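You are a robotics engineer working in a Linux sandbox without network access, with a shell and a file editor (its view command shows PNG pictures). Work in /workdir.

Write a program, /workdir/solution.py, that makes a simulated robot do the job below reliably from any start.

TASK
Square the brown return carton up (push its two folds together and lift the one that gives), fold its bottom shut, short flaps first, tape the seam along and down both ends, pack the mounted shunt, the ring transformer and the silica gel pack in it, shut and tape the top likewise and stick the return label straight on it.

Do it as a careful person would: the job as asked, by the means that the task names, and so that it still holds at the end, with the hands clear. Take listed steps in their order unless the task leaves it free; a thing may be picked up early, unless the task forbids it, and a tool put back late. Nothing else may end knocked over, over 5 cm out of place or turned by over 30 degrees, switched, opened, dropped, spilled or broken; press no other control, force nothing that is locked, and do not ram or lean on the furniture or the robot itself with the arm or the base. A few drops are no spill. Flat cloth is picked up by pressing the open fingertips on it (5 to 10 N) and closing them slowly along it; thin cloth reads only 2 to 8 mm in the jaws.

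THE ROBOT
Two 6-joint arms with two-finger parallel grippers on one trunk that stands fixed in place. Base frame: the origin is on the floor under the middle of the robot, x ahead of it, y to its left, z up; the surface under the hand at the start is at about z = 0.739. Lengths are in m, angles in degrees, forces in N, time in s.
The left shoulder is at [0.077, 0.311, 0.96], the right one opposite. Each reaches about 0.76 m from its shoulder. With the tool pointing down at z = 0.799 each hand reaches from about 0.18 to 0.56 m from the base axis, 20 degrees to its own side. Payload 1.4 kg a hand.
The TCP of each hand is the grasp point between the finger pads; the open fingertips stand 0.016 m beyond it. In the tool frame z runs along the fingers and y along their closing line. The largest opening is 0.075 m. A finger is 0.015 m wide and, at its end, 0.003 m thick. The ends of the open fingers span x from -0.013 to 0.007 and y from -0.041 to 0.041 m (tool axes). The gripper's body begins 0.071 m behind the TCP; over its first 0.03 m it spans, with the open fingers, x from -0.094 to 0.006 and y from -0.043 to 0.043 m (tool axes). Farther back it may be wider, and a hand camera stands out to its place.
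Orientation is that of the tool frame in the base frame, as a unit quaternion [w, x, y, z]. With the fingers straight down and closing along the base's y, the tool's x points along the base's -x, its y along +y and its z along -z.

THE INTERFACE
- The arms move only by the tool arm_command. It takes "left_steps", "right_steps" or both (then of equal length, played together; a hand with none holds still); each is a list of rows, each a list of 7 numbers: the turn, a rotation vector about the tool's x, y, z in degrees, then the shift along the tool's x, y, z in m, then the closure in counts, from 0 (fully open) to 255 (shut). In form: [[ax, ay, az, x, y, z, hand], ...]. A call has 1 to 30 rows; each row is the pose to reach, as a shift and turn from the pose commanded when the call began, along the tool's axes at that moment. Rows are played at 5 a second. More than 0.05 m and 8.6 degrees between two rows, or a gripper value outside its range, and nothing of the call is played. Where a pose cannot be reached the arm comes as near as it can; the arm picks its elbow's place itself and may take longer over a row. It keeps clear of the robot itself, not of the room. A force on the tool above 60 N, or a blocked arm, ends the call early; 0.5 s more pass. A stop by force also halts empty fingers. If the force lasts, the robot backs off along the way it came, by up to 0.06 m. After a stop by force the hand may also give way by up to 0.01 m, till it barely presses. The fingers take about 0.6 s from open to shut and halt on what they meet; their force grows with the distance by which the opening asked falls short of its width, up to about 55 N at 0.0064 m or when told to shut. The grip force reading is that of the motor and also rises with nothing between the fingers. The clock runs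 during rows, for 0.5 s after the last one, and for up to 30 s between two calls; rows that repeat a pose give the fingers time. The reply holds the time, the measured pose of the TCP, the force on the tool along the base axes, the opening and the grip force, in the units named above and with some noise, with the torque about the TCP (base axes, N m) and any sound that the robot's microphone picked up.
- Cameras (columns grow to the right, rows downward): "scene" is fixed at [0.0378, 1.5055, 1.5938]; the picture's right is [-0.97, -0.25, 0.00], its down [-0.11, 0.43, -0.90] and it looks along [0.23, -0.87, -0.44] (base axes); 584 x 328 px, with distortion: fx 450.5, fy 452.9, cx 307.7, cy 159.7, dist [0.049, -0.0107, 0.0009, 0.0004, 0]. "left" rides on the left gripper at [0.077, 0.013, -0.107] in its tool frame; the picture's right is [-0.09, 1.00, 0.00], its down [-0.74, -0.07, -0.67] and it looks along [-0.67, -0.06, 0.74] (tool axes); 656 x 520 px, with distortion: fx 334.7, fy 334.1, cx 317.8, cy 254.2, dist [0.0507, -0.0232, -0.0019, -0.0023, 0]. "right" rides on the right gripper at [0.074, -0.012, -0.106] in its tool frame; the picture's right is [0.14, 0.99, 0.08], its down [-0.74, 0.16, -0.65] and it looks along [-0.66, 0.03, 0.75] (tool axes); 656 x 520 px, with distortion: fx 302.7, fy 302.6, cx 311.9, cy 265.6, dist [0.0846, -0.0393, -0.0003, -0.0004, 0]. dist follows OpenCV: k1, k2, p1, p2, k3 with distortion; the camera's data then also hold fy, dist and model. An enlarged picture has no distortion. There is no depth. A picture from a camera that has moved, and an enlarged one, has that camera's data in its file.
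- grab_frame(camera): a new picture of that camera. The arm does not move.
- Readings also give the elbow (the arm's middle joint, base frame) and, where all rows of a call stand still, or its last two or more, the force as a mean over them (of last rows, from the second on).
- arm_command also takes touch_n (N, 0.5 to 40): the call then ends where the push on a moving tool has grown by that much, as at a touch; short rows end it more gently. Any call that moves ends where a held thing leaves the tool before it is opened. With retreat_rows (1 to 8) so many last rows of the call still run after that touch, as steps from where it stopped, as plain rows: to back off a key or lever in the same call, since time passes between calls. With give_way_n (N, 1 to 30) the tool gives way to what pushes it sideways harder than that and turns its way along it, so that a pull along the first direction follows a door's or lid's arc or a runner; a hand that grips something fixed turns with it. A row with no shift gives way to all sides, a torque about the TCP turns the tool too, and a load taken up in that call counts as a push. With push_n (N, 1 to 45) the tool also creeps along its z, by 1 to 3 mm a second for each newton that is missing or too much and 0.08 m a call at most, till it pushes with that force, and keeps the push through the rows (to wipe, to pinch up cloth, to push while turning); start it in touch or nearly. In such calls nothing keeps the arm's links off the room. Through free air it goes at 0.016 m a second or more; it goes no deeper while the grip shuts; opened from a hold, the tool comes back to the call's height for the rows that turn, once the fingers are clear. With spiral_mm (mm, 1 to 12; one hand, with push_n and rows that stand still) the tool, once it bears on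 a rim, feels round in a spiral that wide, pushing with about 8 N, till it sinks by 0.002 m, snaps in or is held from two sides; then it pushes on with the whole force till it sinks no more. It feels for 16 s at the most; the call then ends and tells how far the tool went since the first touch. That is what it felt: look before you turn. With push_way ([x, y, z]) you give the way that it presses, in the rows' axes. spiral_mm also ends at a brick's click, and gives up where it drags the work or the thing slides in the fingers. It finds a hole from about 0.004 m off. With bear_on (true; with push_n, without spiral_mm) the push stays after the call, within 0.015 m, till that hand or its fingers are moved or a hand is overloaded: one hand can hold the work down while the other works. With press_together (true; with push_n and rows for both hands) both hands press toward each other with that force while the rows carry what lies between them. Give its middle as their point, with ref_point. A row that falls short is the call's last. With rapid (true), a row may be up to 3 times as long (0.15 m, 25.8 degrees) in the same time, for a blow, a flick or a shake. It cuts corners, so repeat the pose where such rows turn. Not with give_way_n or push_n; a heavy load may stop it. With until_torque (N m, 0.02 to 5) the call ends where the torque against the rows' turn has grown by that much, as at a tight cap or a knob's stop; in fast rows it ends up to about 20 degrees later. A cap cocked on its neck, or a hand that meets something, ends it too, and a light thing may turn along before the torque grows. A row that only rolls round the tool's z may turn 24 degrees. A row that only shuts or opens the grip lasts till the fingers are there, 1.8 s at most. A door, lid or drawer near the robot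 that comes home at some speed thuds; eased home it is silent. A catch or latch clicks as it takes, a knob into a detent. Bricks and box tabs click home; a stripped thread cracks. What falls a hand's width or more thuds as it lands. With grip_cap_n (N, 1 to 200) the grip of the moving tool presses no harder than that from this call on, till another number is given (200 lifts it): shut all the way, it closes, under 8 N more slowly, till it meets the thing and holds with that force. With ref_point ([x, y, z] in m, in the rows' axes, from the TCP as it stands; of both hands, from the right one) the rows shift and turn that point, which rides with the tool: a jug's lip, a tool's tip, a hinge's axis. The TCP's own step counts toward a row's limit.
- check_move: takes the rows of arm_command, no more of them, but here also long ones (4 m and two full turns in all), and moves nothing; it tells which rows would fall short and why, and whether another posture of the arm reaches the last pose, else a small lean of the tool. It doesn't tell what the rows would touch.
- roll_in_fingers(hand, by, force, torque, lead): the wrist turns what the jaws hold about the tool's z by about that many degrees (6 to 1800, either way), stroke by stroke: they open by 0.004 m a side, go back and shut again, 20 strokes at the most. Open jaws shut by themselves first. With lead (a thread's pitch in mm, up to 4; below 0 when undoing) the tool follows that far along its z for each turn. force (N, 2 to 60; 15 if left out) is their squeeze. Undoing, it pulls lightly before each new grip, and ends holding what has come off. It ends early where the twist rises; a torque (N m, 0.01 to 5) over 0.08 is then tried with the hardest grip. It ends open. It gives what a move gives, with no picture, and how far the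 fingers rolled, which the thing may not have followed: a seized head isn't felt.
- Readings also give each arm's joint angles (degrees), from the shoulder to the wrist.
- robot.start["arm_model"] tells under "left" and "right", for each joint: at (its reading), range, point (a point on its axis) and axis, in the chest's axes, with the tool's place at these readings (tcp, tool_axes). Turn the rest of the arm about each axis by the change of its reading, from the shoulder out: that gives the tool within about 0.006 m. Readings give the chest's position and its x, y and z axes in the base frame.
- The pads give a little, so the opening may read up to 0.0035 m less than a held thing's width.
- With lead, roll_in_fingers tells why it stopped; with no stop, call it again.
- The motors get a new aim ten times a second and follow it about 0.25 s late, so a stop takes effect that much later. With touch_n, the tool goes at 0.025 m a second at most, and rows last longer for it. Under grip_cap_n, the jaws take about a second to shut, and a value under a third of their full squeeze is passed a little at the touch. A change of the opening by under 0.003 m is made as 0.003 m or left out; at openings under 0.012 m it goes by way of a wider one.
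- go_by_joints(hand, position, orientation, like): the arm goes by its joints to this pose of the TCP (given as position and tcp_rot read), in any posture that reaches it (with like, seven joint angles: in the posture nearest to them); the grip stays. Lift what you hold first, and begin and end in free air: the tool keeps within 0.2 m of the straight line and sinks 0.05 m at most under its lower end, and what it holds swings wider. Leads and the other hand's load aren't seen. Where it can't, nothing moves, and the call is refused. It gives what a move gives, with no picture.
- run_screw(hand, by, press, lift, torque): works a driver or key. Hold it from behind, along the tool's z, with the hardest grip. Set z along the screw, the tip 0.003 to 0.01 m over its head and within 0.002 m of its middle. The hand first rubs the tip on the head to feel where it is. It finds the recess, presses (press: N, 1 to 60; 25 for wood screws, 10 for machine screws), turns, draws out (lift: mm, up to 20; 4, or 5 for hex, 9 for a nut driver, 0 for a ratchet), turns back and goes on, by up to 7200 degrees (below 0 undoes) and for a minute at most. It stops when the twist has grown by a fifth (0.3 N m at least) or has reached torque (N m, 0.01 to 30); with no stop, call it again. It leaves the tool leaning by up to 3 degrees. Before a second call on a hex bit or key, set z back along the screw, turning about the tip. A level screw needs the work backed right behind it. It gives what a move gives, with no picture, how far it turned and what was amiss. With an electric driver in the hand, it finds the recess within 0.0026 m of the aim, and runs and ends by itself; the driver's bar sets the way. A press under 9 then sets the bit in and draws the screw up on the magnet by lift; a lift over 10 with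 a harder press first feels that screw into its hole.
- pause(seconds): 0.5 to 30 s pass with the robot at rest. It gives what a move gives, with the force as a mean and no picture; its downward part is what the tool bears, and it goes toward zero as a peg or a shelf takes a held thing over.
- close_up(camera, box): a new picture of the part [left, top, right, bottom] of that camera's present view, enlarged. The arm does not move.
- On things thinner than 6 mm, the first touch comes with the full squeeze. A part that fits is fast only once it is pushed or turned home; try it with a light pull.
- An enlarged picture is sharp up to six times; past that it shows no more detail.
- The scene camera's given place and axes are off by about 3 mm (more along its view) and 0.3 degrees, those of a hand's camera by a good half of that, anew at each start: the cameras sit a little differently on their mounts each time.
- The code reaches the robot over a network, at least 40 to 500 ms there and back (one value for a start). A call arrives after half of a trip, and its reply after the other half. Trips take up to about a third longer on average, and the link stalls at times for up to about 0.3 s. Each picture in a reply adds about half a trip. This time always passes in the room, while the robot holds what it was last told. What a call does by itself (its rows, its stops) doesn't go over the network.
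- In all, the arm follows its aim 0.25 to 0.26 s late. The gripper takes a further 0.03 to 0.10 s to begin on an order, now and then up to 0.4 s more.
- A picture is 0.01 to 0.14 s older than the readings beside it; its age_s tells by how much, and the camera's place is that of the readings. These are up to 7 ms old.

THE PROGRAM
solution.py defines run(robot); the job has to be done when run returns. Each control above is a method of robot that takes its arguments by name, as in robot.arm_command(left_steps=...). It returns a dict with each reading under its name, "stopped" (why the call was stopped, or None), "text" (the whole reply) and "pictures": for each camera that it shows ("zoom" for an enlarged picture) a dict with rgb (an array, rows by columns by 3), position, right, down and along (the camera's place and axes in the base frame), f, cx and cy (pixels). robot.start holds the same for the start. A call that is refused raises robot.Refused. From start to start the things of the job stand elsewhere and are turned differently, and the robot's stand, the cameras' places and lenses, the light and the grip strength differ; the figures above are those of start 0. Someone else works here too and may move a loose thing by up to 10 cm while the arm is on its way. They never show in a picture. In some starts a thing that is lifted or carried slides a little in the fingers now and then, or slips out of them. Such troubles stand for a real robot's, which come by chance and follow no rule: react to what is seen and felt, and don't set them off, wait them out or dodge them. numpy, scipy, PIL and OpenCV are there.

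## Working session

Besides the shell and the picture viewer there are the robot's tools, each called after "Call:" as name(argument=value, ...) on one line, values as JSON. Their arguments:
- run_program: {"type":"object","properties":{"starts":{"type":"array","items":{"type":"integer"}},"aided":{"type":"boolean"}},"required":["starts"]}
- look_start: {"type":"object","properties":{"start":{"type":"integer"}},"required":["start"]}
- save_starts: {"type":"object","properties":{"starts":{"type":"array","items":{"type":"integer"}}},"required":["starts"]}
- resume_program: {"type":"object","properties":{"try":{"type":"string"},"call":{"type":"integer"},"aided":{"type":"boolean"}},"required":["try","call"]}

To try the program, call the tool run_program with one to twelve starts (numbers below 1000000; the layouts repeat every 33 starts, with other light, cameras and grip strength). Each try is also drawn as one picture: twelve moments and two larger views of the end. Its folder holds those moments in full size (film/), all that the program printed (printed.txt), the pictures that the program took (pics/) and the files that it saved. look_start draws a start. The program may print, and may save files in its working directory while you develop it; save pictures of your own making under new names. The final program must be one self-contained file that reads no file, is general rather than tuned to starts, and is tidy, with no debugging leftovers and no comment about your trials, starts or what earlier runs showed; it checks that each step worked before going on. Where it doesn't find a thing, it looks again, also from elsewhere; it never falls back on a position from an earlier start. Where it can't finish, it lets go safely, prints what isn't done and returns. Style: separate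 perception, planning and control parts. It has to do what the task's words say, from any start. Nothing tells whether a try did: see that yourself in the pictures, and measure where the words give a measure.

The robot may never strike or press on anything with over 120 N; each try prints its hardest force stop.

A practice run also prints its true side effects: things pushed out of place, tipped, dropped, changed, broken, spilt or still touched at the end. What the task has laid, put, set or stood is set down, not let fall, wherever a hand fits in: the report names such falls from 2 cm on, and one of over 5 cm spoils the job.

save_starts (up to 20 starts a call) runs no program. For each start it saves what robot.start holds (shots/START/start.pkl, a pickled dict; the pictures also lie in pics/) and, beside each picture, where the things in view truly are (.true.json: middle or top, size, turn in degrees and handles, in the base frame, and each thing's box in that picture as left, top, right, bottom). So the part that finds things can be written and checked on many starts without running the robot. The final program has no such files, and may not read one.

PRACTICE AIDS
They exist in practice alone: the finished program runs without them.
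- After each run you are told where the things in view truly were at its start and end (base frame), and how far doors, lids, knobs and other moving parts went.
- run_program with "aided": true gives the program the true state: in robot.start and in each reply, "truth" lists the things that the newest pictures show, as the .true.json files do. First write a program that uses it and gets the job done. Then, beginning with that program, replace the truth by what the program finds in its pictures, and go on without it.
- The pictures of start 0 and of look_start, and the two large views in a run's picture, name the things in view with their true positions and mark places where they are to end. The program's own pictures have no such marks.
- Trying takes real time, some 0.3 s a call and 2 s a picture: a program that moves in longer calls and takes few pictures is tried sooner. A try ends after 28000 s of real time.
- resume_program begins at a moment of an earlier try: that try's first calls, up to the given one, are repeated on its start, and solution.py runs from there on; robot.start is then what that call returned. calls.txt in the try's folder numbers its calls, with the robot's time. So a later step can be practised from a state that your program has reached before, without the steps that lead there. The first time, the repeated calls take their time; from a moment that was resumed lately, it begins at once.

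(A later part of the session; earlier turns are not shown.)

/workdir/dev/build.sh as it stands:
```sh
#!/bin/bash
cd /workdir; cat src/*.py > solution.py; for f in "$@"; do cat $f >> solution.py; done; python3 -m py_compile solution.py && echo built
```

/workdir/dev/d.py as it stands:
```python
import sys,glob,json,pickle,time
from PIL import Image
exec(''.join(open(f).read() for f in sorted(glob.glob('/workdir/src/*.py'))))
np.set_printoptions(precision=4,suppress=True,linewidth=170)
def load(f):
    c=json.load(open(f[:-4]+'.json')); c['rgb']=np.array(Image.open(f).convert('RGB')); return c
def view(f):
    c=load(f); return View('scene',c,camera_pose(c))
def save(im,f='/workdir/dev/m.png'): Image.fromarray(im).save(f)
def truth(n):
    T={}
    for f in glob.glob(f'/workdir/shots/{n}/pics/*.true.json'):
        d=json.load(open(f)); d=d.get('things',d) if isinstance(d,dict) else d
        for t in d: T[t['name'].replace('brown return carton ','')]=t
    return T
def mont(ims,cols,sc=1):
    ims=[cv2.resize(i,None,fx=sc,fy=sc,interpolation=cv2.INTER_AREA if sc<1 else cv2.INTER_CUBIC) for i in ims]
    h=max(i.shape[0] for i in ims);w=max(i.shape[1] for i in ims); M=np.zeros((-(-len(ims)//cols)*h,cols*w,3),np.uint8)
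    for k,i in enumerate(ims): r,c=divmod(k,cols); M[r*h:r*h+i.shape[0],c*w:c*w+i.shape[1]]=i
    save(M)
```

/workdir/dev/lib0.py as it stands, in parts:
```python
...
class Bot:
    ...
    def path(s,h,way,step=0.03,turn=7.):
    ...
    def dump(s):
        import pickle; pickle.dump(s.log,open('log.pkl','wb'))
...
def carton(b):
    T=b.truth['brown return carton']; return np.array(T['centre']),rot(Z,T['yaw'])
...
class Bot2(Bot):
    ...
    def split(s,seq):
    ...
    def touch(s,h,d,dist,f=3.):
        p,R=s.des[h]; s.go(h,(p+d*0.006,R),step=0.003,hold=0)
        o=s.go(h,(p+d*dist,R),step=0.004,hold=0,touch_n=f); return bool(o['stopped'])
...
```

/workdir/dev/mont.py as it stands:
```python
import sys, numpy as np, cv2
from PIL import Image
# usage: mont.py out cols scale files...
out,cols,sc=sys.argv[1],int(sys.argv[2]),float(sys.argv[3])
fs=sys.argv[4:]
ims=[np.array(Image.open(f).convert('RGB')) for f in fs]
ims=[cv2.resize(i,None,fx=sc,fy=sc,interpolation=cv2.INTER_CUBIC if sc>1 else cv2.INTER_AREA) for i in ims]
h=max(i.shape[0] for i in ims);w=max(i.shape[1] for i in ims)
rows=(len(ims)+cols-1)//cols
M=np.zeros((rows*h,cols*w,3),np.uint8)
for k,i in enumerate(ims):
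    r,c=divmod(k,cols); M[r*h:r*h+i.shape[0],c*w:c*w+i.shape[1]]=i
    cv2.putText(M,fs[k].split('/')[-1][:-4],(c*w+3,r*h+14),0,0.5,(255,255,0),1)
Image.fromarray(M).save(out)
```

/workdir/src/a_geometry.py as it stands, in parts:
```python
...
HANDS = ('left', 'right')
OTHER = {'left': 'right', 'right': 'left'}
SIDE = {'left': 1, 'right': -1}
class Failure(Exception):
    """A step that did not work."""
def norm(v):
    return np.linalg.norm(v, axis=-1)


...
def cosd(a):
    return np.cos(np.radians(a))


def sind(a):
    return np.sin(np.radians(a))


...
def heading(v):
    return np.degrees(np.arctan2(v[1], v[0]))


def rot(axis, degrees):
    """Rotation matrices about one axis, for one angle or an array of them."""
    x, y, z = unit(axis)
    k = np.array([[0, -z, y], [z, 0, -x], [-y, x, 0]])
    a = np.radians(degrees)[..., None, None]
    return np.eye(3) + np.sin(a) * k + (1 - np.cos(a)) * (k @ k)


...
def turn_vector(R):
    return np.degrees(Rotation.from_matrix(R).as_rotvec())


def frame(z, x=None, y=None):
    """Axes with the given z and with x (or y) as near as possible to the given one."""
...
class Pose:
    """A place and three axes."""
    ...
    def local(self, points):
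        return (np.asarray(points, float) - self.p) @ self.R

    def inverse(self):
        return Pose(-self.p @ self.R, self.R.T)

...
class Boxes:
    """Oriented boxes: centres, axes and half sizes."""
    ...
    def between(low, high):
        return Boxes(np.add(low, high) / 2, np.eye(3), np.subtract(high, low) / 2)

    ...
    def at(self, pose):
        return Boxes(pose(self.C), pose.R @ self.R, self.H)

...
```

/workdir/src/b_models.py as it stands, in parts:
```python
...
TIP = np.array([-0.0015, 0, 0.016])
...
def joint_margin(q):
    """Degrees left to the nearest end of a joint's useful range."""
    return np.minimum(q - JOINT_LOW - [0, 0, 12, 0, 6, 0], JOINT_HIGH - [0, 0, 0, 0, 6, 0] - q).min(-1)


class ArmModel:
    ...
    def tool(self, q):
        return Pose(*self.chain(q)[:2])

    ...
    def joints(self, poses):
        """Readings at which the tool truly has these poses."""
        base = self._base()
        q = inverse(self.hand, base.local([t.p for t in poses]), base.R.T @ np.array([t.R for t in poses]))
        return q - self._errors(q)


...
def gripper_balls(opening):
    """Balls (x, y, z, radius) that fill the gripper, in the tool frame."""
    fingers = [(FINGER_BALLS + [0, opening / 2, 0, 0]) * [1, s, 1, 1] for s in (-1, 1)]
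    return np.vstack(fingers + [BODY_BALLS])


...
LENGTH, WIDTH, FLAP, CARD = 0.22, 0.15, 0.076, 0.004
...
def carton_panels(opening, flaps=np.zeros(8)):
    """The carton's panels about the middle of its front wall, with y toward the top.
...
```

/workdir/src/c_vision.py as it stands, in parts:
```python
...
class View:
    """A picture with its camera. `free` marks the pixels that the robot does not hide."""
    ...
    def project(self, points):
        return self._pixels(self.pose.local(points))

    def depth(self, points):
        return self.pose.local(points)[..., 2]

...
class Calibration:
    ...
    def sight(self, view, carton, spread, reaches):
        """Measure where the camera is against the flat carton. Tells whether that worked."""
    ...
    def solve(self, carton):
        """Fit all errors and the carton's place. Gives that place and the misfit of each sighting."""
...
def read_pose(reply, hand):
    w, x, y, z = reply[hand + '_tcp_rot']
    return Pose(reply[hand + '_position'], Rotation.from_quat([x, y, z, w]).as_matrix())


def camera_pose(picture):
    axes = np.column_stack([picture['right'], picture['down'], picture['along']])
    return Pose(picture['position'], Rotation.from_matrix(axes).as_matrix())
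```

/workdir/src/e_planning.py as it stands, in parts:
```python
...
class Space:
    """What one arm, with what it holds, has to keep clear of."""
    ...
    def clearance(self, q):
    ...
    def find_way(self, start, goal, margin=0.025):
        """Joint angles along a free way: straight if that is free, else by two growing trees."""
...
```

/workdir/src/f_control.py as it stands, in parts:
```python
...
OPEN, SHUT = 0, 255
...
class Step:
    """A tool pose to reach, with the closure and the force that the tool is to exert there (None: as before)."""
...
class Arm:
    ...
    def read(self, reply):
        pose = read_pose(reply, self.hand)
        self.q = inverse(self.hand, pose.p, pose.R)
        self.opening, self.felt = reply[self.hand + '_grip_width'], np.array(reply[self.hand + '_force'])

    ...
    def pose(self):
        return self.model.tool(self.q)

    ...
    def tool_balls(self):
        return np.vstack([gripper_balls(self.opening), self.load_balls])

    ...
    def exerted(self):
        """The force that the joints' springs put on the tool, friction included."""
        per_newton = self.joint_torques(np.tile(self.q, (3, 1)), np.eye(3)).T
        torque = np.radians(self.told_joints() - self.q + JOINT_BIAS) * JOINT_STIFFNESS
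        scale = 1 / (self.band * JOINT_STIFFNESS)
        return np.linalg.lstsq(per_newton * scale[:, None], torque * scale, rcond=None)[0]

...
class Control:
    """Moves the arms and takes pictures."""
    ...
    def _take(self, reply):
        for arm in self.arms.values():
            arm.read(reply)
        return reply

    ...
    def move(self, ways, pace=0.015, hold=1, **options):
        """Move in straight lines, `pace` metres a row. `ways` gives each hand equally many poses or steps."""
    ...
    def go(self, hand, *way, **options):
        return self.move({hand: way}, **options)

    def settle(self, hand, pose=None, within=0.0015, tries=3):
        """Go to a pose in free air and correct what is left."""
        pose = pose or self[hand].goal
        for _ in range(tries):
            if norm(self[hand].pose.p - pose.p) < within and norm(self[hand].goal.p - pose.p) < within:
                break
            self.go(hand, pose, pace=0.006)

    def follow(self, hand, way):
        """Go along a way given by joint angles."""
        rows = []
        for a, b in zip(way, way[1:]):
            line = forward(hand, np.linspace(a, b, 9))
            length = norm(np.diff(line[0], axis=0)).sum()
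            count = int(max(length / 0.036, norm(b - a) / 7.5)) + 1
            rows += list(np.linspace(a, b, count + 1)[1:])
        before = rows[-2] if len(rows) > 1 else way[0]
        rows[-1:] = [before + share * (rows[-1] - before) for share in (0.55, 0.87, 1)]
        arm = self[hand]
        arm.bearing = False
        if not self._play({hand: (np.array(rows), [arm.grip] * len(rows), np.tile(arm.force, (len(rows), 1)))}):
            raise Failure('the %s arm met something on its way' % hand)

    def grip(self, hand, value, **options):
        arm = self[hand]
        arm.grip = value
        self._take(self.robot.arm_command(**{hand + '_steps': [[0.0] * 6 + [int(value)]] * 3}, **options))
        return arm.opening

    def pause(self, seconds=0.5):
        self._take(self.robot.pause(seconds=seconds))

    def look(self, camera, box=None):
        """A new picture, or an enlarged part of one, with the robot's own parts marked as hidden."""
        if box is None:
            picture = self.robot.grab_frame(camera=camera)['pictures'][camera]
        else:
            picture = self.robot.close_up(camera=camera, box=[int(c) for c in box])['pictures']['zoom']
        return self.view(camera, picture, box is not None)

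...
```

```bash
cd /workdir; head -5 runs/015_start9/calls.txt; tail -4 runs/015_start9/calls.txt
sed -i 's/^ROBOT_BODY = .*/ROBOT_BODY = Boxes.between([-.1, -.5, .825], [.155, .5, .895]) + Boxes.between([-.2, -.07, 0], [.03, .07, 1.8])/' src/e_planning.py
cat > src/g_job.py <<'E'
# ======================================================================== the job

DOWN = frame(-Z, x=-X)


class Workcell:
    """The robot, with what it knows of the things around it."""

    def __init__(self, robot):
        self.bot = Control(robot)
        self.table = 0.74
        self.things = {'beyond reach': Boxes.between([.68, -1, .7], [1.2, 1, 1.03])}
        self.carton = None

    def space(self, hand, ignore=(), opening=None, alone=False):
        arm = self.bot[hand]
        obstacles = sum((b for name, b in self.things.items() if name not in ignore), Boxes())
        if 'table' not in ignore:
            obstacles += Boxes.between([-1, -2, 0], [2, 2, self.table])
        balls = arm.tool_balls() if opening is None else np.vstack([gripper_balls(opening), arm.load_balls])
        return Space(arm.model, balls, obstacles, None if alone else self.bot[OTHER[hand]].balls())

    def travel(self, hand, pose, ignore=()):
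        """Take the tool to a pose by a free way."""
        arm = self.bot[hand]
        goal = arm.model.joints([pose])[0]
        if joint_margin(goal) < -6:
            raise Failure('a pose is out of the %s arm\'s reach' % hand)
        self.bot.follow(hand, self.space(hand, ignore).find_way(arm.q, goal))

    def rest(self, hand):
        self.travel(hand, Pose([0.26, 0.42 * SIDE[hand], 1.0], rot(Z, 20 * SIDE[hand]) @ DOWN))

    def outlooks(self, hand, target, distances, lowest=35, count=1500, margin=0.04, tilt=14):
        """Tool poses, and their joint angles, from which this hand's camera has a point in its free view."""
        rng, arm, poses = np.random.default_rng(1), self.bot[hand], []
        to_tool = arm.model.mount.inverse()
        for _ in range(count):
            way = rot(Z, rng.uniform(0, 360)) @ rot(Y, -rng.uniform(lowest, 90)) @ X
            axes = frame(-way, x=rng.normal(size=3)) @ rot(X, -float(tilt))
            poses.append(Pose(target + rng.uniform(*distances) * way, axes) * to_tool)
        q = arm.model.joints(poses)
        good = np.flatnonzero(joint_margin(q) > 6)
        good = good[self.space(hand).clearance(q[good]) > margin]
        return [poses[k] for k in good], q[good]

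    def calibrate(self, views=7):
        """Find the arms' and cameras' errors from pictures of the flat carton in many postures."""
        calibration = self.bot.calibration
        for hand in HANDS:
            self.rest(OTHER[hand])
            self.bot.grip(hand, SHUT)
            poses, q = self.outlooks(hand, self.carton([0.075, 0, 0.01]), (0.3, 0.4))
            chosen = [int(np.argmin(norm(q - self.bot[hand].q)))]
            while len(chosen) < views:
                chosen.append(int(np.argmax(norm((q[:, None] - q[chosen]) * [2, 1.5, 1.5, 1, 1, .6]).min(1))))
            for n in range(views):
                k = min(chosen, key=lambda k: norm(q[k] - self.bot[hand].q))
                chosen.remove(k)
                self.travel(hand, self.bot[hand].model.tool(q[k]))
                view = self.bot.look(hand)
                wide = not any(s[0] == hand for s in calibration.sightings)
                spread, reaches = ([.01] * 3 + [3.5] * 3, (60, 15, 4)) if wide else ([.008] * 3 + [2] * 3, (35, 10, 4))
                if calibration.sight(view, self.carton, spread, reaches):
                    self.carton, misfit = calibration.solve(self.carton)
                    self.bot.hues.setdefault(hand, (view.grey, view.tint))
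                    print('CAL', hand, np.round(misfit, 1), self.carton.p)
        self.table = self.carton.p[2] - CARD / 2


E
cat > dev/hooks.py <<'E'
# ---- dev hooks
import pickle, io, os, time
np.set_printoptions(precision=4,suppress=True,linewidth=170)
class Spy:
    def __init__(s,robot):
        s.r=robot; s.start=robot.start; s.Refused=robot.Refused; s.truth={}; s.fresh={}; s.n=0; s.log=[]; s.time=0; s.note(robot.start)
    def note(s,o):
        if o.get('truth') is not None and o.get('pictures'):
            s.fresh={t['name'].replace('brown return carton ',''):t for t in o['truth']}; s.truth.update(s.fresh)
        s.time=o.get('time',s.time)
        for k in o:
            if k not in('text','pictures','truth','stopped') and not k.startswith(('left_','right_','chest','time','arm_model')): print('NOTE',s.n,k,str(o[k])[:150])
        if o.get('stopped') and 'as was asked' not in o['stopped']: print('STOP',s.n,o['stopped'][:150])
        return o
    def __getattr__(s,k):
        f=getattr(s.r,k)
        def g(**kw):
            s.n+=1; o=s.note(f(**kw)); s.log.append((s.n,k,kw,{a:b for a,b in o.items() if a not in('pictures','truth')})); return o
        return g
class _P(pickle.Pickler):
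    def persistent_id(s,o):
        if isinstance(o,Spy): return '@robot'
        if isinstance(o,type) and globals().get(o.__name__) is o and o.__module__==Spy.__module__: return o.__name__
def checkpoint(job,name):
    spy=job.bot.robot; job.bot.pause(0.5)
    with open(name+'.ckpt','wb') as f: _P(f).dump((job,spy.truth,spy.n,spy.scene))
    print('CHECKPOINT',name,'call',spy.n,'t',spy.time)
def restore(spy,path):
    class U(pickle.Unpickler):
        def persistent_load(s,k): return spy if k=='@robot' else globals()[k]
    job,truth,spy.n,spy.scene=U(io.BytesIO(path) if isinstance(path,bytes) else open(path,'rb')).load(); spy.truth={**truth,**spy.truth}; return job
def true_boxes(job):
    for k,t in job.bot.robot.truth.items():
        if k in('mounted shunt','ring transformer','silica gel pack','red tape gun','label feeder'):
            job.things[k]=Boxes(t['centre'],rot(Z,t['yaw']),np.array(t['size'])/2)
def true_carton(spy):
    T=spy.truth['brown return carton']; return Pose(T['centre'],rot(Z,T['yaw']))
def state(job,tag='',at=None,r=0.3,cam='scene'):
    spy=job.bot.robot
    if cam=='scene':
        c=spy.scene; v=View('scene',c,camera_pose(c)); p=np.array(spy.truth['brown return carton']['centre'])+[0,-0.03,0.07] if at is None else np.array(at)
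        u,w=v.project(p); k=min(291,c['f']/v.depth(p)*r); u=np.clip(u,k,583-k); w=np.clip(w,k*.56,327-k*.56)
        spy.close_up(camera='scene',box=[int(a) for a in(max(0,u-k),max(0,w-k*.56),min(583,u+k),min(327,w+k*.56))])
    else: spy.grab_frame(camera=cam)
    T=spy.fresh.get('brown return carton',{})
    print('STATE',tag,T.get('centre'),T.get('yaw'),T.get('tilt'),' '.join(k.split()[0][0].upper()+k.split()[1][0]+'=%.1f'%v['now'] for k,v in sorted(spy.fresh.items(),key=lambda kv:kv[0].split()[::-1][-2:]) if 'now' in v))
def rep(job,h,tag=''):
    a=job.bot[h]; print(tag,h[0],'p',np.round(a.pose.p,3),'e',np.round((a.pose.p-a.goal.p)*1e3,1),'r',np.round(turn_vector(a.pose.R@a.goal.R.T),1),'F',a.felt,'X',np.round(a.exerted(),1),'w',a.opening)
def begin(robot):
    spy=Spy(robot); spy.scene=robot.start['pictures']['scene']; job=Workcell(spy); true_boxes(job)
    job.carton=true_carton(spy); job.table=job.carton.p[2]-.002; job.things['carton']=carton_panels(2).at(job.carton); return job
def finish(job): pickle.dump(job.bot.robot.log,open('log.pkl','wb'))
E
cat > dev/e1.py <<'E'
def run(robot):
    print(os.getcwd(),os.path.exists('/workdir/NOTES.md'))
    job=begin(robot); job.calibrate(); true_boxes(job)
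    for h in HANDS: print(np.round(job.bot[h].model.x*([1]*6+[1e3]*3+[1]*3+[1e3]*3+[1]*3),1))
    print(job.carton.p,heading(job.carton.R[:,0]),true_carton(job.bot.robot).p)
    job.rest('right'); checkpoint(job,'cal'); finish(job)
E
dev/build.sh dev/hooks.py dev/e1.py
```

```text
1 1.1 s go_by_joints
2 2.3 s go_by_joints
3 3.7 s arm_command
4 5.3 s arm_command
5 6.4 s arm_command
27 34.4 s arm_command
28 34.6 s close_up
29 35.0 s grab_frame
30 35.4 s grab_frame
built
```

Call:
run_program(starts=[9], aided=true)

```text
start 9: the program ran to its end; ended at 107 s after 38 calls; force stops 0; side effects: none; picture: runs/019_start9/film.png
truly, at the start (base frame, m): brown return carton middle [0.489, 0.125, 0.747], turned -80.0 degrees; mounted shunt middle [0.491, 0.417, 0.76], turned -88.0 degrees; brown return carton inside top [0.441, 0.117, 0.824], turned -80.0 degrees; ring transformer middle [0.707, 0.185, 0.764], turned -98.0 degrees; silica gel pack middle [0.705, 0.329, 0.761], turned 49.0 degrees; return label middle [0.583, -0.429, 0.821], turned -127.0 degrees; brown return carton back bottom flap middle [0.423, -0.038, 0.757], turned to 0.0 degrees (shut 90.0, open 0.0); brown return carton left bottom flap middle [0.395, 0.145, 0.754], turned to 0.0 degrees (shut 90.0, open 0.0); brown return carton front bottom flap middle [0.397, 0.109, 0.747], turned to 0.0 degrees (shut 90.0, open 0.0); brown return carton back wall middle [0.515, -0.022, 0.757], turned to 178.0 degrees (shut 90.0, open 0.0); brown return carton left wall middle [0.483, 0.16, 0.754], turned to 2.0 degrees (shut 90.0, open 0.0); brown return carton left top flap middle [0.572, 0.175, 0.754], turned to 0.0 degrees (shut 90.0, open 0.0); brown return carton back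 top flap middle [0.608, -0.006, 0.757], turned to 0.0 degrees (shut 90.0, open 0.0); brown return carton front top flap middle [0.582, 0.142, 0.747], turned to 0.0 degrees (shut 90.0, open 0.0); red tape gun middle [0.594, -0.266, 0.775], turned -14.0 degrees
truly, at the end (base frame, m): brown return carton middle [0.489, 0.125, 0.747], turned -80.0 degrees; mounted shunt middle [0.491, 0.417, 0.76], turned -88.0 degrees; brown return carton inside top [0.441, 0.117, 0.824], turned -80.0 degrees; ring transformer middle [0.707, 0.185, 0.764], turned -98.0 degrees; silica gel pack middle [0.705, 0.329, 0.761], turned 49.0 degrees; return label middle [0.583, -0.429, 0.821], turned -127.0 degrees; brown return carton left bottom flap middle [0.395, 0.145, 0.754], turned to 0.0 degrees (shut 90.0, open 0.0); label feeder middle [0.603, -0.445, 0.783], turned -127.0 degrees; brown return carton left wall middle [0.483, 0.16, 0.754], turned to 2.0 degrees (shut 90.0, open 0.0); brown return carton front bottom flap middle [0.397, 0.109, 0.747], turned to 0.0 degrees (shut 90.0, open 0.0); red tape gun middle [0.594, -0.266, 0.775], turned -14.0 degrees
truly, parts that move: brown return carton back bottom flap turns from 90 (shut) to 0 (open) degrees: 0 at the start, 0 to 0 on the way, 0 at the end; brown return carton left bottom flap turns from 90 (shut) to 0 (open) degrees: 0 at the start, 0 to 0 on the way, 0 at the end; brown return carton front bottom flap turns from 90 (shut) to 0 (open) degrees: 0 at the start, 0 to 0 on the way, 0 at the end; brown return carton back wall turns from 90 (shut) to 0 (open) degrees: 178 at the start, 178 to 178 on the way, 178 at the end; brown return carton left wall turns from 90 (shut) to 0 (open) degrees: 2 at the start, 2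 to 2 on the way, 2 at the end; brown return carton left top flap turns from 90 (shut) to 0 (open) degrees: 0 at the start, 0 to 0 on the way, 0 at the end; brown return carton back top flap turns from 90 (shut) to 0 (open) degrees: 0 at the start, 0 to 0 on the way, 0 at the end; brown return carton front top flap turns from 90 (shut) to 0 (open) degrees: 0 at the start, 0 to 0 on the way, 0 at the end
.1114 0.7441]
NOTE 9 left joints allow a turn about the tool's z of [240.0, 0.0]
NOTE 10 taken 
CAL left [1.4 1.2 1.5 1.3] [0.4925 0.1121 0.7452]
NOTE 11 left joints allow a turn about the tool's z of [40.0, -210.0]
NOTE 12 left joints allow a turn about the tool's z of [40.0, -210.0]
NOTE 13 taken 
CAL left [1.4 1.5 2.  0.9 2.1] [0.493  0.1123 0.7458]
NOTE 14 left joints allow a turn about the tool's z of [20.0, -220.0]
NOTE 15 taken 
CAL left [1.7 1.6 1.9 0.7 1.9 1.2] [0.4927 0.1131 0.7462]
NOTE 16 left joints allow a turn about the tool's z of [10.0, -50.0]
NOTE 17 taken 
CAL left [2.  1.7 1.7 1.3 2.1 1.  2.9] [0.4898 0.1148 0.7471]
NOTE 18 left joints allow a turn about the tool's z of [80.0, -160.0]
NOTE 19 left joints allow a turn about the tool's z of [110.0, -130.0]
NOTE 20 right joints allow a turn about the tool's z of [140.0, -110.0]
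NOTE 21 right joints allow a turn about the tool's z of [120.0, -120.0]
NOTE 22 taken 
CAL right [2.  1.6 1.7 1.3 2.1 1.  2.9 0.1] [0.4907 0.1177 0.7469]
NOTE 23 right joints allow a turn about the tool's z of [20.0, -30.0]
NOTE 24 taken 
CAL right [2.  1.6 1.7 1.3 2.2 1.  3.  0.9 1.7] [0.4914 0.1172 0.7465]
NOTE 25 right joints allow a turn about the tool's z of [10.0, -230.0]
NOTE 26 taken 
CAL right [2.  1.6 1.7 1.3 2.2 1.  3.  1.  1.5 0.9] [0.4909 0.1164 0.7475]
NOTE 27 right joints allow a turn about the tool's z of [10.0, -220.0]
NOTE 28 taken 
CAL right [2.  1.7 1.7 1.3 2.1 1.  2.9 0.9 1.6 1.6 1.4] [0.4898 0.1163 0.7468]
NOTE 29 right joints allow a turn about the tool's z of [230.0, -10.0]
NOTE 30 right joints allow a turn about the tool's z of [240.0, 0.0]
NOTE 31 taken 
CAL right [2.  1.7 1.7 1.3 2.1 1.  3.  1.2 1.6 1.8 1.6 1.3] [0.4904 0.1166 0.7465]
NOTE 32 right joints allow a turn about the tool's z of [210.0, -30.0]
NOTE 33 taken 
CAL right [2.  1.7 1.7 1.3 2.1 1.  2.9 1.3 1.6 1.8 1.6 1.3 0.7] [0.4904 0.1165 0.7467]
NOTE 34 right joints allow a turn about the tool's z of [40.0, -10.0]
NOTE 35 taken 
CAL right [2.  1.7 1.7 1.3 2.1 1.  2.9 1.4 1.7 1.9 1.4 1.2 0.6 1.2] [0.4908 0.1173 0.7463]
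[-0.2  0.1  0.4 -0.7 -2.2  0.   0.3  1.  -0.8 -0.1 -0.5  0.2  1.3  0.6 -6.9 -0.1  0.  -0. ]
[-0.1  0.5  0.   0.8  2.6  1.2 -0.3 -1.   0.8 -0.2 -0.4  0.5 -0.9 -0.2  0.9 -0.3 -0.1 -0.1]
[0.4908 0.1173 0.7463] -80.78109327442834 [0.489 0.125 0.747]
NOTE 36 right joints allow a turn about the tool's z of [160.0, -80.0]
NOTE 37 right joints allow a turn about the tool's z of [130.0, -110.0]
CHECKPOINT cal call 38 t 106.9
```

```bash
cd /workdir; sed -i "s/not k.startswith(('left_','right_','chest','time','arm_model'))/not k.startswith(('left_','right_','chest','time','arm_model','taken')) and 'allow a turn' not in k/" dev/hooks.py; head -3 runs/019_start9/printed.txt; python3 - <<'E'
exec(open('/workdir/dev/d.py').read())
ims=[]
for n,h in [(9,'left'),(9,'right'),(4,'left'),(4,'right'),(7,'left'),(7,'right'),(1,'left'),(1,'right')]:
    st=pickle.load(open(f'shots/{n}/start.pkl','rb')); v=view(f'shots/{n}/pics/000_{h}.png'); T=read_pose(st,h); row=[]
    for s in(-1,1):
        P=T(np.array([[.005,.0375,.016],[-.008,.0375,.016],[.005,.0405,.016],[.005,.0375,0],[.005,.0375,-.01]])*[1,s,1]); uv=v.project(P); c=np.round(uv[0]).astype(int)
        im=cv2.resize(v.rgb[c[1]-15:c[1]+35,c[0]-18:c[0]+18],None,fx=6,fy=6,interpolation=cv2.INTER_CUBIC); im=(255*(im/255.)**.6).astype(np.uint8)
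        for p in uv: cv2.circle(im,tuple(np.round((p-c+[18,15]+.5)*6).astype(int).tolist()),3,(255,0,0),-1)
        row.append(im)
    ims.append(np.hstack(row))
mont(ims,4)
E
```

```text
/workdir/runs/019_start9 True
NOTE 1 right joints allow a turn about the tool's z of [140.0, -110.0]
NOTE 2 left joints allow a turn about the tool's z of [130.0, -110.0]
```

View /workdir/dev/m.png

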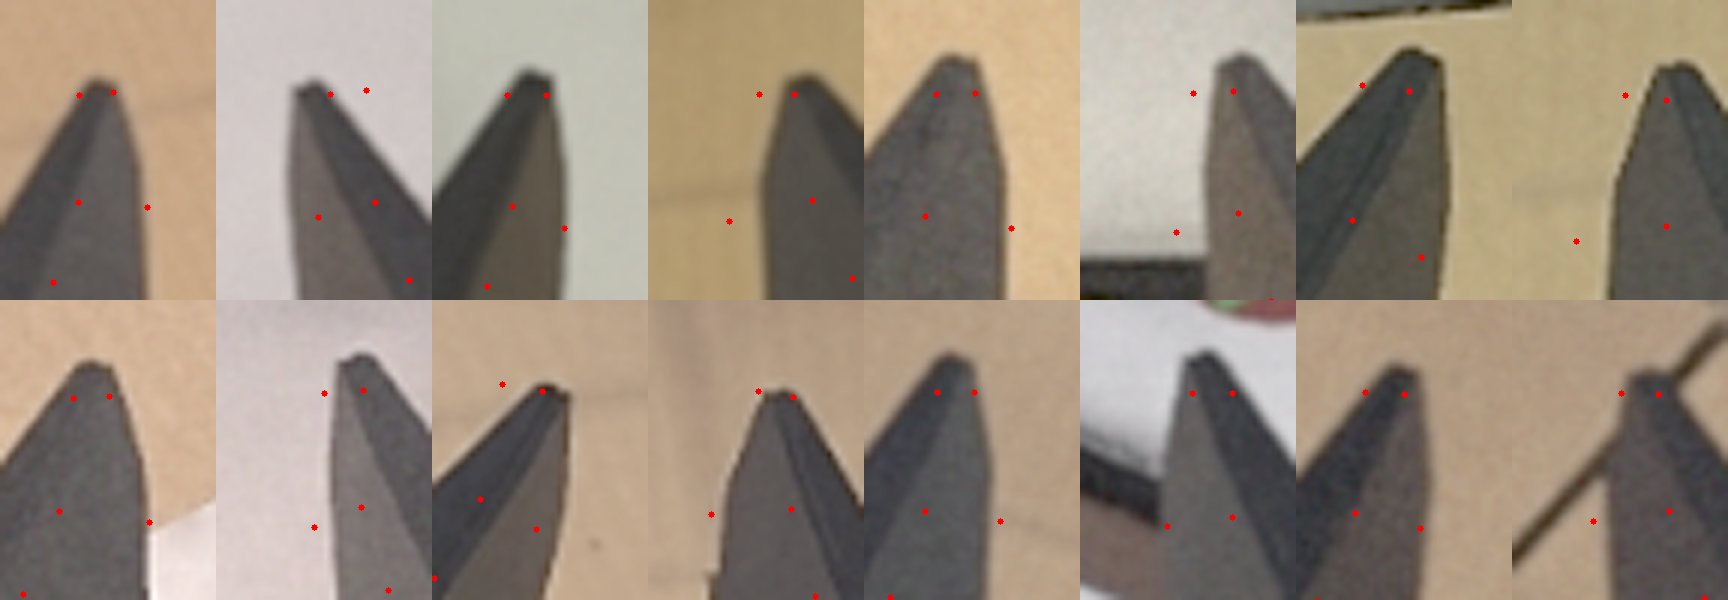

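```bash
cd /workdir
python3 - <<'E'
s=open('/workdir/src/f_control.py').read()
s=s.replace('''    def follow(self, hand, way):''','''    def touch(self, hand, way, distance, force=3.0):
        """Move along a direction until the tool meets something. Tells whether it did."""
        start = self[hand].goal
        self.go(hand, start + 0.005 * way, pace=0.003, hold=0)
        return not self.go(hand, start + distance * way, pace=0.004, hold=0, touch_n=force)

    def follow(self, hand, way):''')
open('/workdir/src/f_control.py','w').write(s)
E
cat >> dev/hooks.py <<'E'
def resume(robot,path):
    job=restore(Spy(robot),'/workdir/runs/'+path+'.ckpt'); job.bot._take(robot.start); return job
def finger(tip,R,w=0.):
    "tool pose whose lower finger's inner tip edge is at tip"
    return Pose(tip-R@(TIP-Y*np.sign(R[2,1])*w/2),R)
E
cat > dev/e1.py <<'E'
def run(robot):
    job=resume(robot,'019_start9/cal'); b=job.bot; C=job.carton; ex,ey=C.R[:,0],C.R[:,1]
    def tool(d,el): return rot(ex,10.)@frame(d*cosd(el)-Z*sind(el),x=-ey)
    RL=tool(ex,75); RR=tool(-ex,62); b.grip('right',OPEN)
    L=finger(C([-.117,-.072,-.002]),RL); R=finger(C([.272,-.075,.002]),RR,.075)
    job.travel('left',L+Z*.04); b.go('left',L+Z*.012,pace=.006); b.touch('left',-Z,.03); rep(job,'left'); print('tip',C.local(b['left'].pose(TIP)))
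    L=b['left'].pose; b['left'].bearing=True; b.go('left',Step(L,force=-12*Z))
    job.travel('right',R+Z*.04); b.go('right',R,pace=.006); b.settle('right'); rep(job,'right')
    R=R-ex*.024; b.go('right',R,pace=.004); rep(job,'right'); state(job,'in',cam='right'); b['right'].bearing=True
    b.go('right',Step(R+Z*.01,force=-3*ex),pace=.003); rep(job,'right'); state(job,'lift',cam='right')
    for f in (7,11,15,19):
        b.move({'left':[Step(L,force=ex*f*.7-Z*12)],'right':[Step(R+Z*.01,force=-ex*f)]}); rep(job,'left'); rep(job,'right'); state(job,f)
    state(job,cam='right'); state(job,cam='left'); finish(job)
E
dev/build.sh dev/hooks.py dev/e1.py
```

```text
built
```

Call:
resume_program(try="runs/019_start9", call=38, aided=true)

```text
start 9: the program ran to its end; ended at 142 s after 25 calls; force stops 0; side effects: ret carton right bottom is still touched; ret carton front bottom is still touched; picture: runs/020_start9/film.png
truly, at the start (base frame, m): brown return carton middle [0.489, 0.125, 0.747], turned -80.0 degrees; mounted shunt middle [0.491, 0.417, 0.76], turned -88.0 degrees; brown return carton inside top [0.441, 0.117, 0.824], turned -80.0 degrees; ring transformer middle [0.707, 0.185, 0.764], turned -98.0 degrees; silica gel pack middle [0.705, 0.329, 0.761], turned 49.0 degrees; return label middle [0.583, -0.429, 0.821], turned -127.0 degrees; brown return carton back bottom flap middle [0.423, -0.038, 0.757], turned to 0.0 degrees (shut 90.0, open 0.0); brown return carton left bottom flap middle [0.395, 0.145, 0.754], turned to 0.0 degrees (shut 90.0, open 0.0); brown return carton front bottom flap middle [0.397, 0.109, 0.747], turned to 0.0 degrees (shut 90.0, open 0.0); brown return carton back wall middle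 [0.515, -0.022, 0.757], turned to 178.0 degrees (shut 90.0, open 0.0); brown return carton left wall middle [0.483, 0.16, 0.754], turned to 2.0 degrees (shut 90.0, open 0.0); brown return carton left top flap middle [0.572, 0.175, 0.754], turned to 0.0 degrees (shut 90.0, open 0.0); brown return carton back top flap middle [0.608, -0.006, 0.757], turned to 0.0 degrees (shut 90.0, open 0.0); brown return carton front top flap middle [0.582, 0.142, 0.747], turned to 0.0 degrees (shut 90.0, open 0.0); red tape gun middle [0.594, -0.266, 0.775], turned -14.0 degrees
truly, at the end (base frame, m): brown return carton middle [0.49, 0.132, 0.748], turned -81.0 degrees; mounted shunt middle [0.491, 0.417, 0.76], turned -88.0 degrees; brown return carton inside top [0.441, 0.124, 0.824], turned -81.0 degrees; ring transformer middle [0.707, 0.185, 0.764], turned -98.0 degrees; silica gel pack middle [0.705, 0.329, 0.761], turned 49.0 degrees; return label middle [0.583, -0.429, 0.821], turned -127.0 degrees; brown return carton right bottom flap middle [0.43, -0.065, 0.75], turned to 0.0 degrees (shut 90.0, open 0.0); brown return carton left bottom flap middle [0.395, 0.152, 0.754], turned to 0.0 degrees (shut 90.0, open 0.0); brown return carton back bottom flap middle [0.421, -0.031, 0.757], turned to 0.0 degrees (shut 90.0, open 0.0); brown return carton right wall middle [0.519, -0.051, 0.75], turned to 2.0 degrees (shut 90.0, open 0.0); brown return carton left wall middle [0.484, 0.166, 0.754], turned to 2.0 degrees (shut 90.0, open 0.0); brown return carton front bottom flap middle [0.397, 0.117, 0.748], turned to 0.0 degrees (shut 90.0, open 0.0); brown return carton back wall middle [0.514, -0.016, 0.757], turned to 178.0 degrees (shut 90.0, open 0.0); brown return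 carton left top flap middle [0.573, 0.18, 0.754], turned to 0.0 degrees (shut 90.0, open 0.0); brown return carton back top flap middle [0.606, -0.002, 0.757], turned to 0.0 degrees (shut 90.0, open 0.0); brown return carton front top flap middle [0.582, 0.146, 0.747], turned to 0.0 degrees (shut 90.0, open 0.0)
truly, parts that move: brown return carton back bottom flap turns from 90 (shut) to 0 (open) degrees: 0 at the start, 0 to 0 on the way, 0 at the end; brown return carton left bottom flap turns from 90 (shut) to 0 (open) degrees: 0 at the start, 0 to 0 on the way, 0 at the end; brown return carton front bottom flap turns from 90 (shut) to 0 (open) degrees: 0 at the start, 0 to 0 on the way, 0 at the end; brown return carton back wall turns from 90 (shut) to 0 (open) degrees: 178 at the start, 178 to 178 on the way, 178 at the end; brown return carton left wall turns from 90 (shut) to 0 (open) degrees: 2 at the start, 2 to 2 on the way, 2 at the end; brown return carton left top flap turns from 90 (shut) to 0 (open) degrees: 0 at the start, 0 to 0 on the way, 0 at the end; brown return carton back top flap turns from 90 (shut) to 0 (open) degrees: 0 at the start, 0 to 0 on the way, 0 at the end; brown return carton front top flap turns from 90 (shut) to 0 (open) degrees: 0 at the start, 0 to 0 on the way, 0 at the end
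w's line, as far along as the tool got
 l p [0.396 0.225 0.762] e [0. 0. 0.] r [0. 0. 0.] F [-0.1  0.2  3.8] X [ 0.1 -0.2 -2.5] w 0.0
tip [-0.1172 -0.0718  0.001 ]
 r p [ 0.448 -0.141  0.779] e [-1.  -1.7 -0.1] r [-0.6 -0.   0.6] F [ 0.7 -1.2  3.5] X [0.7 1.2 0.4] w 0.0746
 r p [ 0.448 -0.136  0.778] e [  2.9 -20.9  -1.7] r [-3.5 -0.  -0.6] F [ 0.6 -5.4  5.1] X [ 0.9  6.8 -5.9] w 0.0749
STATE in [0.489, 0.125, 0.747] -80.0 0 Bb=0.0 Fb=0.0 Lb=0.0 Rb=-0.0 Bt=0.0 Ft=0.0 Lt=0.0 Bw=178.0 Lw=2.0 Rw=2.0
 r p [ 0.44  -0.117  0.782] e [-5.4 -1.2 -7.6] r [-1.7  0.6  1.4] F [-1.2 -1.8 -3.6] X [-0.2  1.5  6. ] w 0.0749
STATE lift [0.49, 0.132, 0.748] -81.0 0 Bb=0.0 Fb=0.0 Lb=0.0 Rb=0.0 Bt=0.0 Ft=0.0 Lt=0.0 Bw=178.0 Lw=2.0 Rw=2.0
 l p [0.396 0.224 0.762] e [-0.5 -1.4 -0.6] r [-0.1  0.1 -0.1] F [-1.6  4.8  9.6] X [  0.7  -4.3 -11.1] w 0.0
 r p [ 0.439 -0.115  0.782] e [-6.2  0.3 -7.5] r [-1.6  0.7  1.3] F [-0.4 -5.9 -2.4] X [-0.6  5.3  5.6] w 0.0749
NOTE 55 2.60 times; it has an f, cx and cy of its own 
STATE 7 [0.49, 0.132, 0.748] -81.0 0 Bb=0.0 Fb=0.0 Lb=0.0 Rb=0.0 Bt=0.0 Ft=0.0 Lt=0.0 Bw=178.0 Lw=2.0 Rw=2.0
 l p [0.396 0.223 0.762] e [-0.4 -2.3 -0.5] r [-0.2  0.1 -0.2] F [-1.9  7.1 10. ] X [  1.1  -6.9 -10.7] w 0.0
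 r p [ 0.439 -0.114  0.782] e [-6.5  1.6 -7.4] r [-1.3  0.9  1.2] F [ 0.1 -8.3 -1.8] X [-1.2  9.   5.1] w 0.0749
NOTE 57 2.60 times; it has an f, cx and cy of its own 
STATE 11 [0.49, 0.132, 0.748] -81.0 0 Bb=0.0 Fb=0.0 Lb=0.0 Rb=0.0 Bt=0.0 Ft=0.0 Lt=0.0 Bw=178.0 Lw=2.0 Rw=2.0
 l p [0.396 0.222 0.762] e [-0.2 -2.9 -0.4] r [-0.3 -0.1 -0.3] F [-0.8  8.5  9.5] X [  1.4  -9.4 -10.2] w 0.0
 r p [ 0.439 -0.113  0.782] e [-6.9  2.8 -7.1] r [-1.1  0.9  1.4] F [  0.9 -10.5  -1.4] X [-1.9 12.7  5.1] w 0.0749
NOTE 59 2.60 times; it has an f, cx and cy of its own 
STATE 15 [0.49, 0.132, 0.748] -81.0 0 Bb=0.0 Fb=0.0 Lb=0.0 Rb=0.0 Bt=0.0 Ft=0.0 Lt=0.0 Bw=178.0 Lw=2.0 Rw=2.0
 l p [0.396 0.222 0.762] e [-0.  -3.4 -0. ] r [-0.4 -0.1 -0.3] F [-0.5 11.7 10.7] X [  1.9 -12.1 -10.3] w 0.0
 r p [ 0.438 -0.111  0.782] e [-7.5  4.  -6.9] r [-1.   0.9  1.4] F [  1.4 -13.4  -1.6] X [-2.6 16.3  5.4] w 0.0749
NOTE 61 2.60 times; it has an f, cx and cy of its own 
STATE 19 [0.49, 0.132, 0.748] -81.0 0 Bb=0.0 Fb=0.0 Lb=0.0 Rb=0.0 Bt=0.0 Ft=0.0 Lt=0.0 Bw=178.0 Lw=2.0 Rw=2.0
STATE  [0.49, 0.132, 0.748] -81.0 0 Bb=0.0 Fb=0.0 Lb=0.0 Rb=0.0 Bt=0.0 Ft=0.0 Lt=0.0 Bw=178.0 Lw=2.0 Rw=2.0
STATE  [0.49, 0.132, 0.748] -81.0 0 Bb=0.0 Fb=0.0 Lb=0.0 Rb=0.0 Bt=0.0 Ft=0.0 Lt=0.0 Bw=178.0 Lw=2.0 Rw=2.0
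```

```bash
cd /workdir; sed -i "s/and 'allow a turn' not in k/and 'allow a turn' not in k and 'of its own' not in k/; s/if o.get('stopped') and 'as was asked' not in o\['stopped'\]/if o.get('stopped') and 'as was asked' not in o['stopped'] and 'changed by as much' not in o['stopped']/" dev/hooks.py; d=runs/020_start9/pics; python3 dev/mont.py dev/m.png 2 1.2 $(ls $d/*.png | grep -v 000_ | tail -2)
```

```text
(no output)
```

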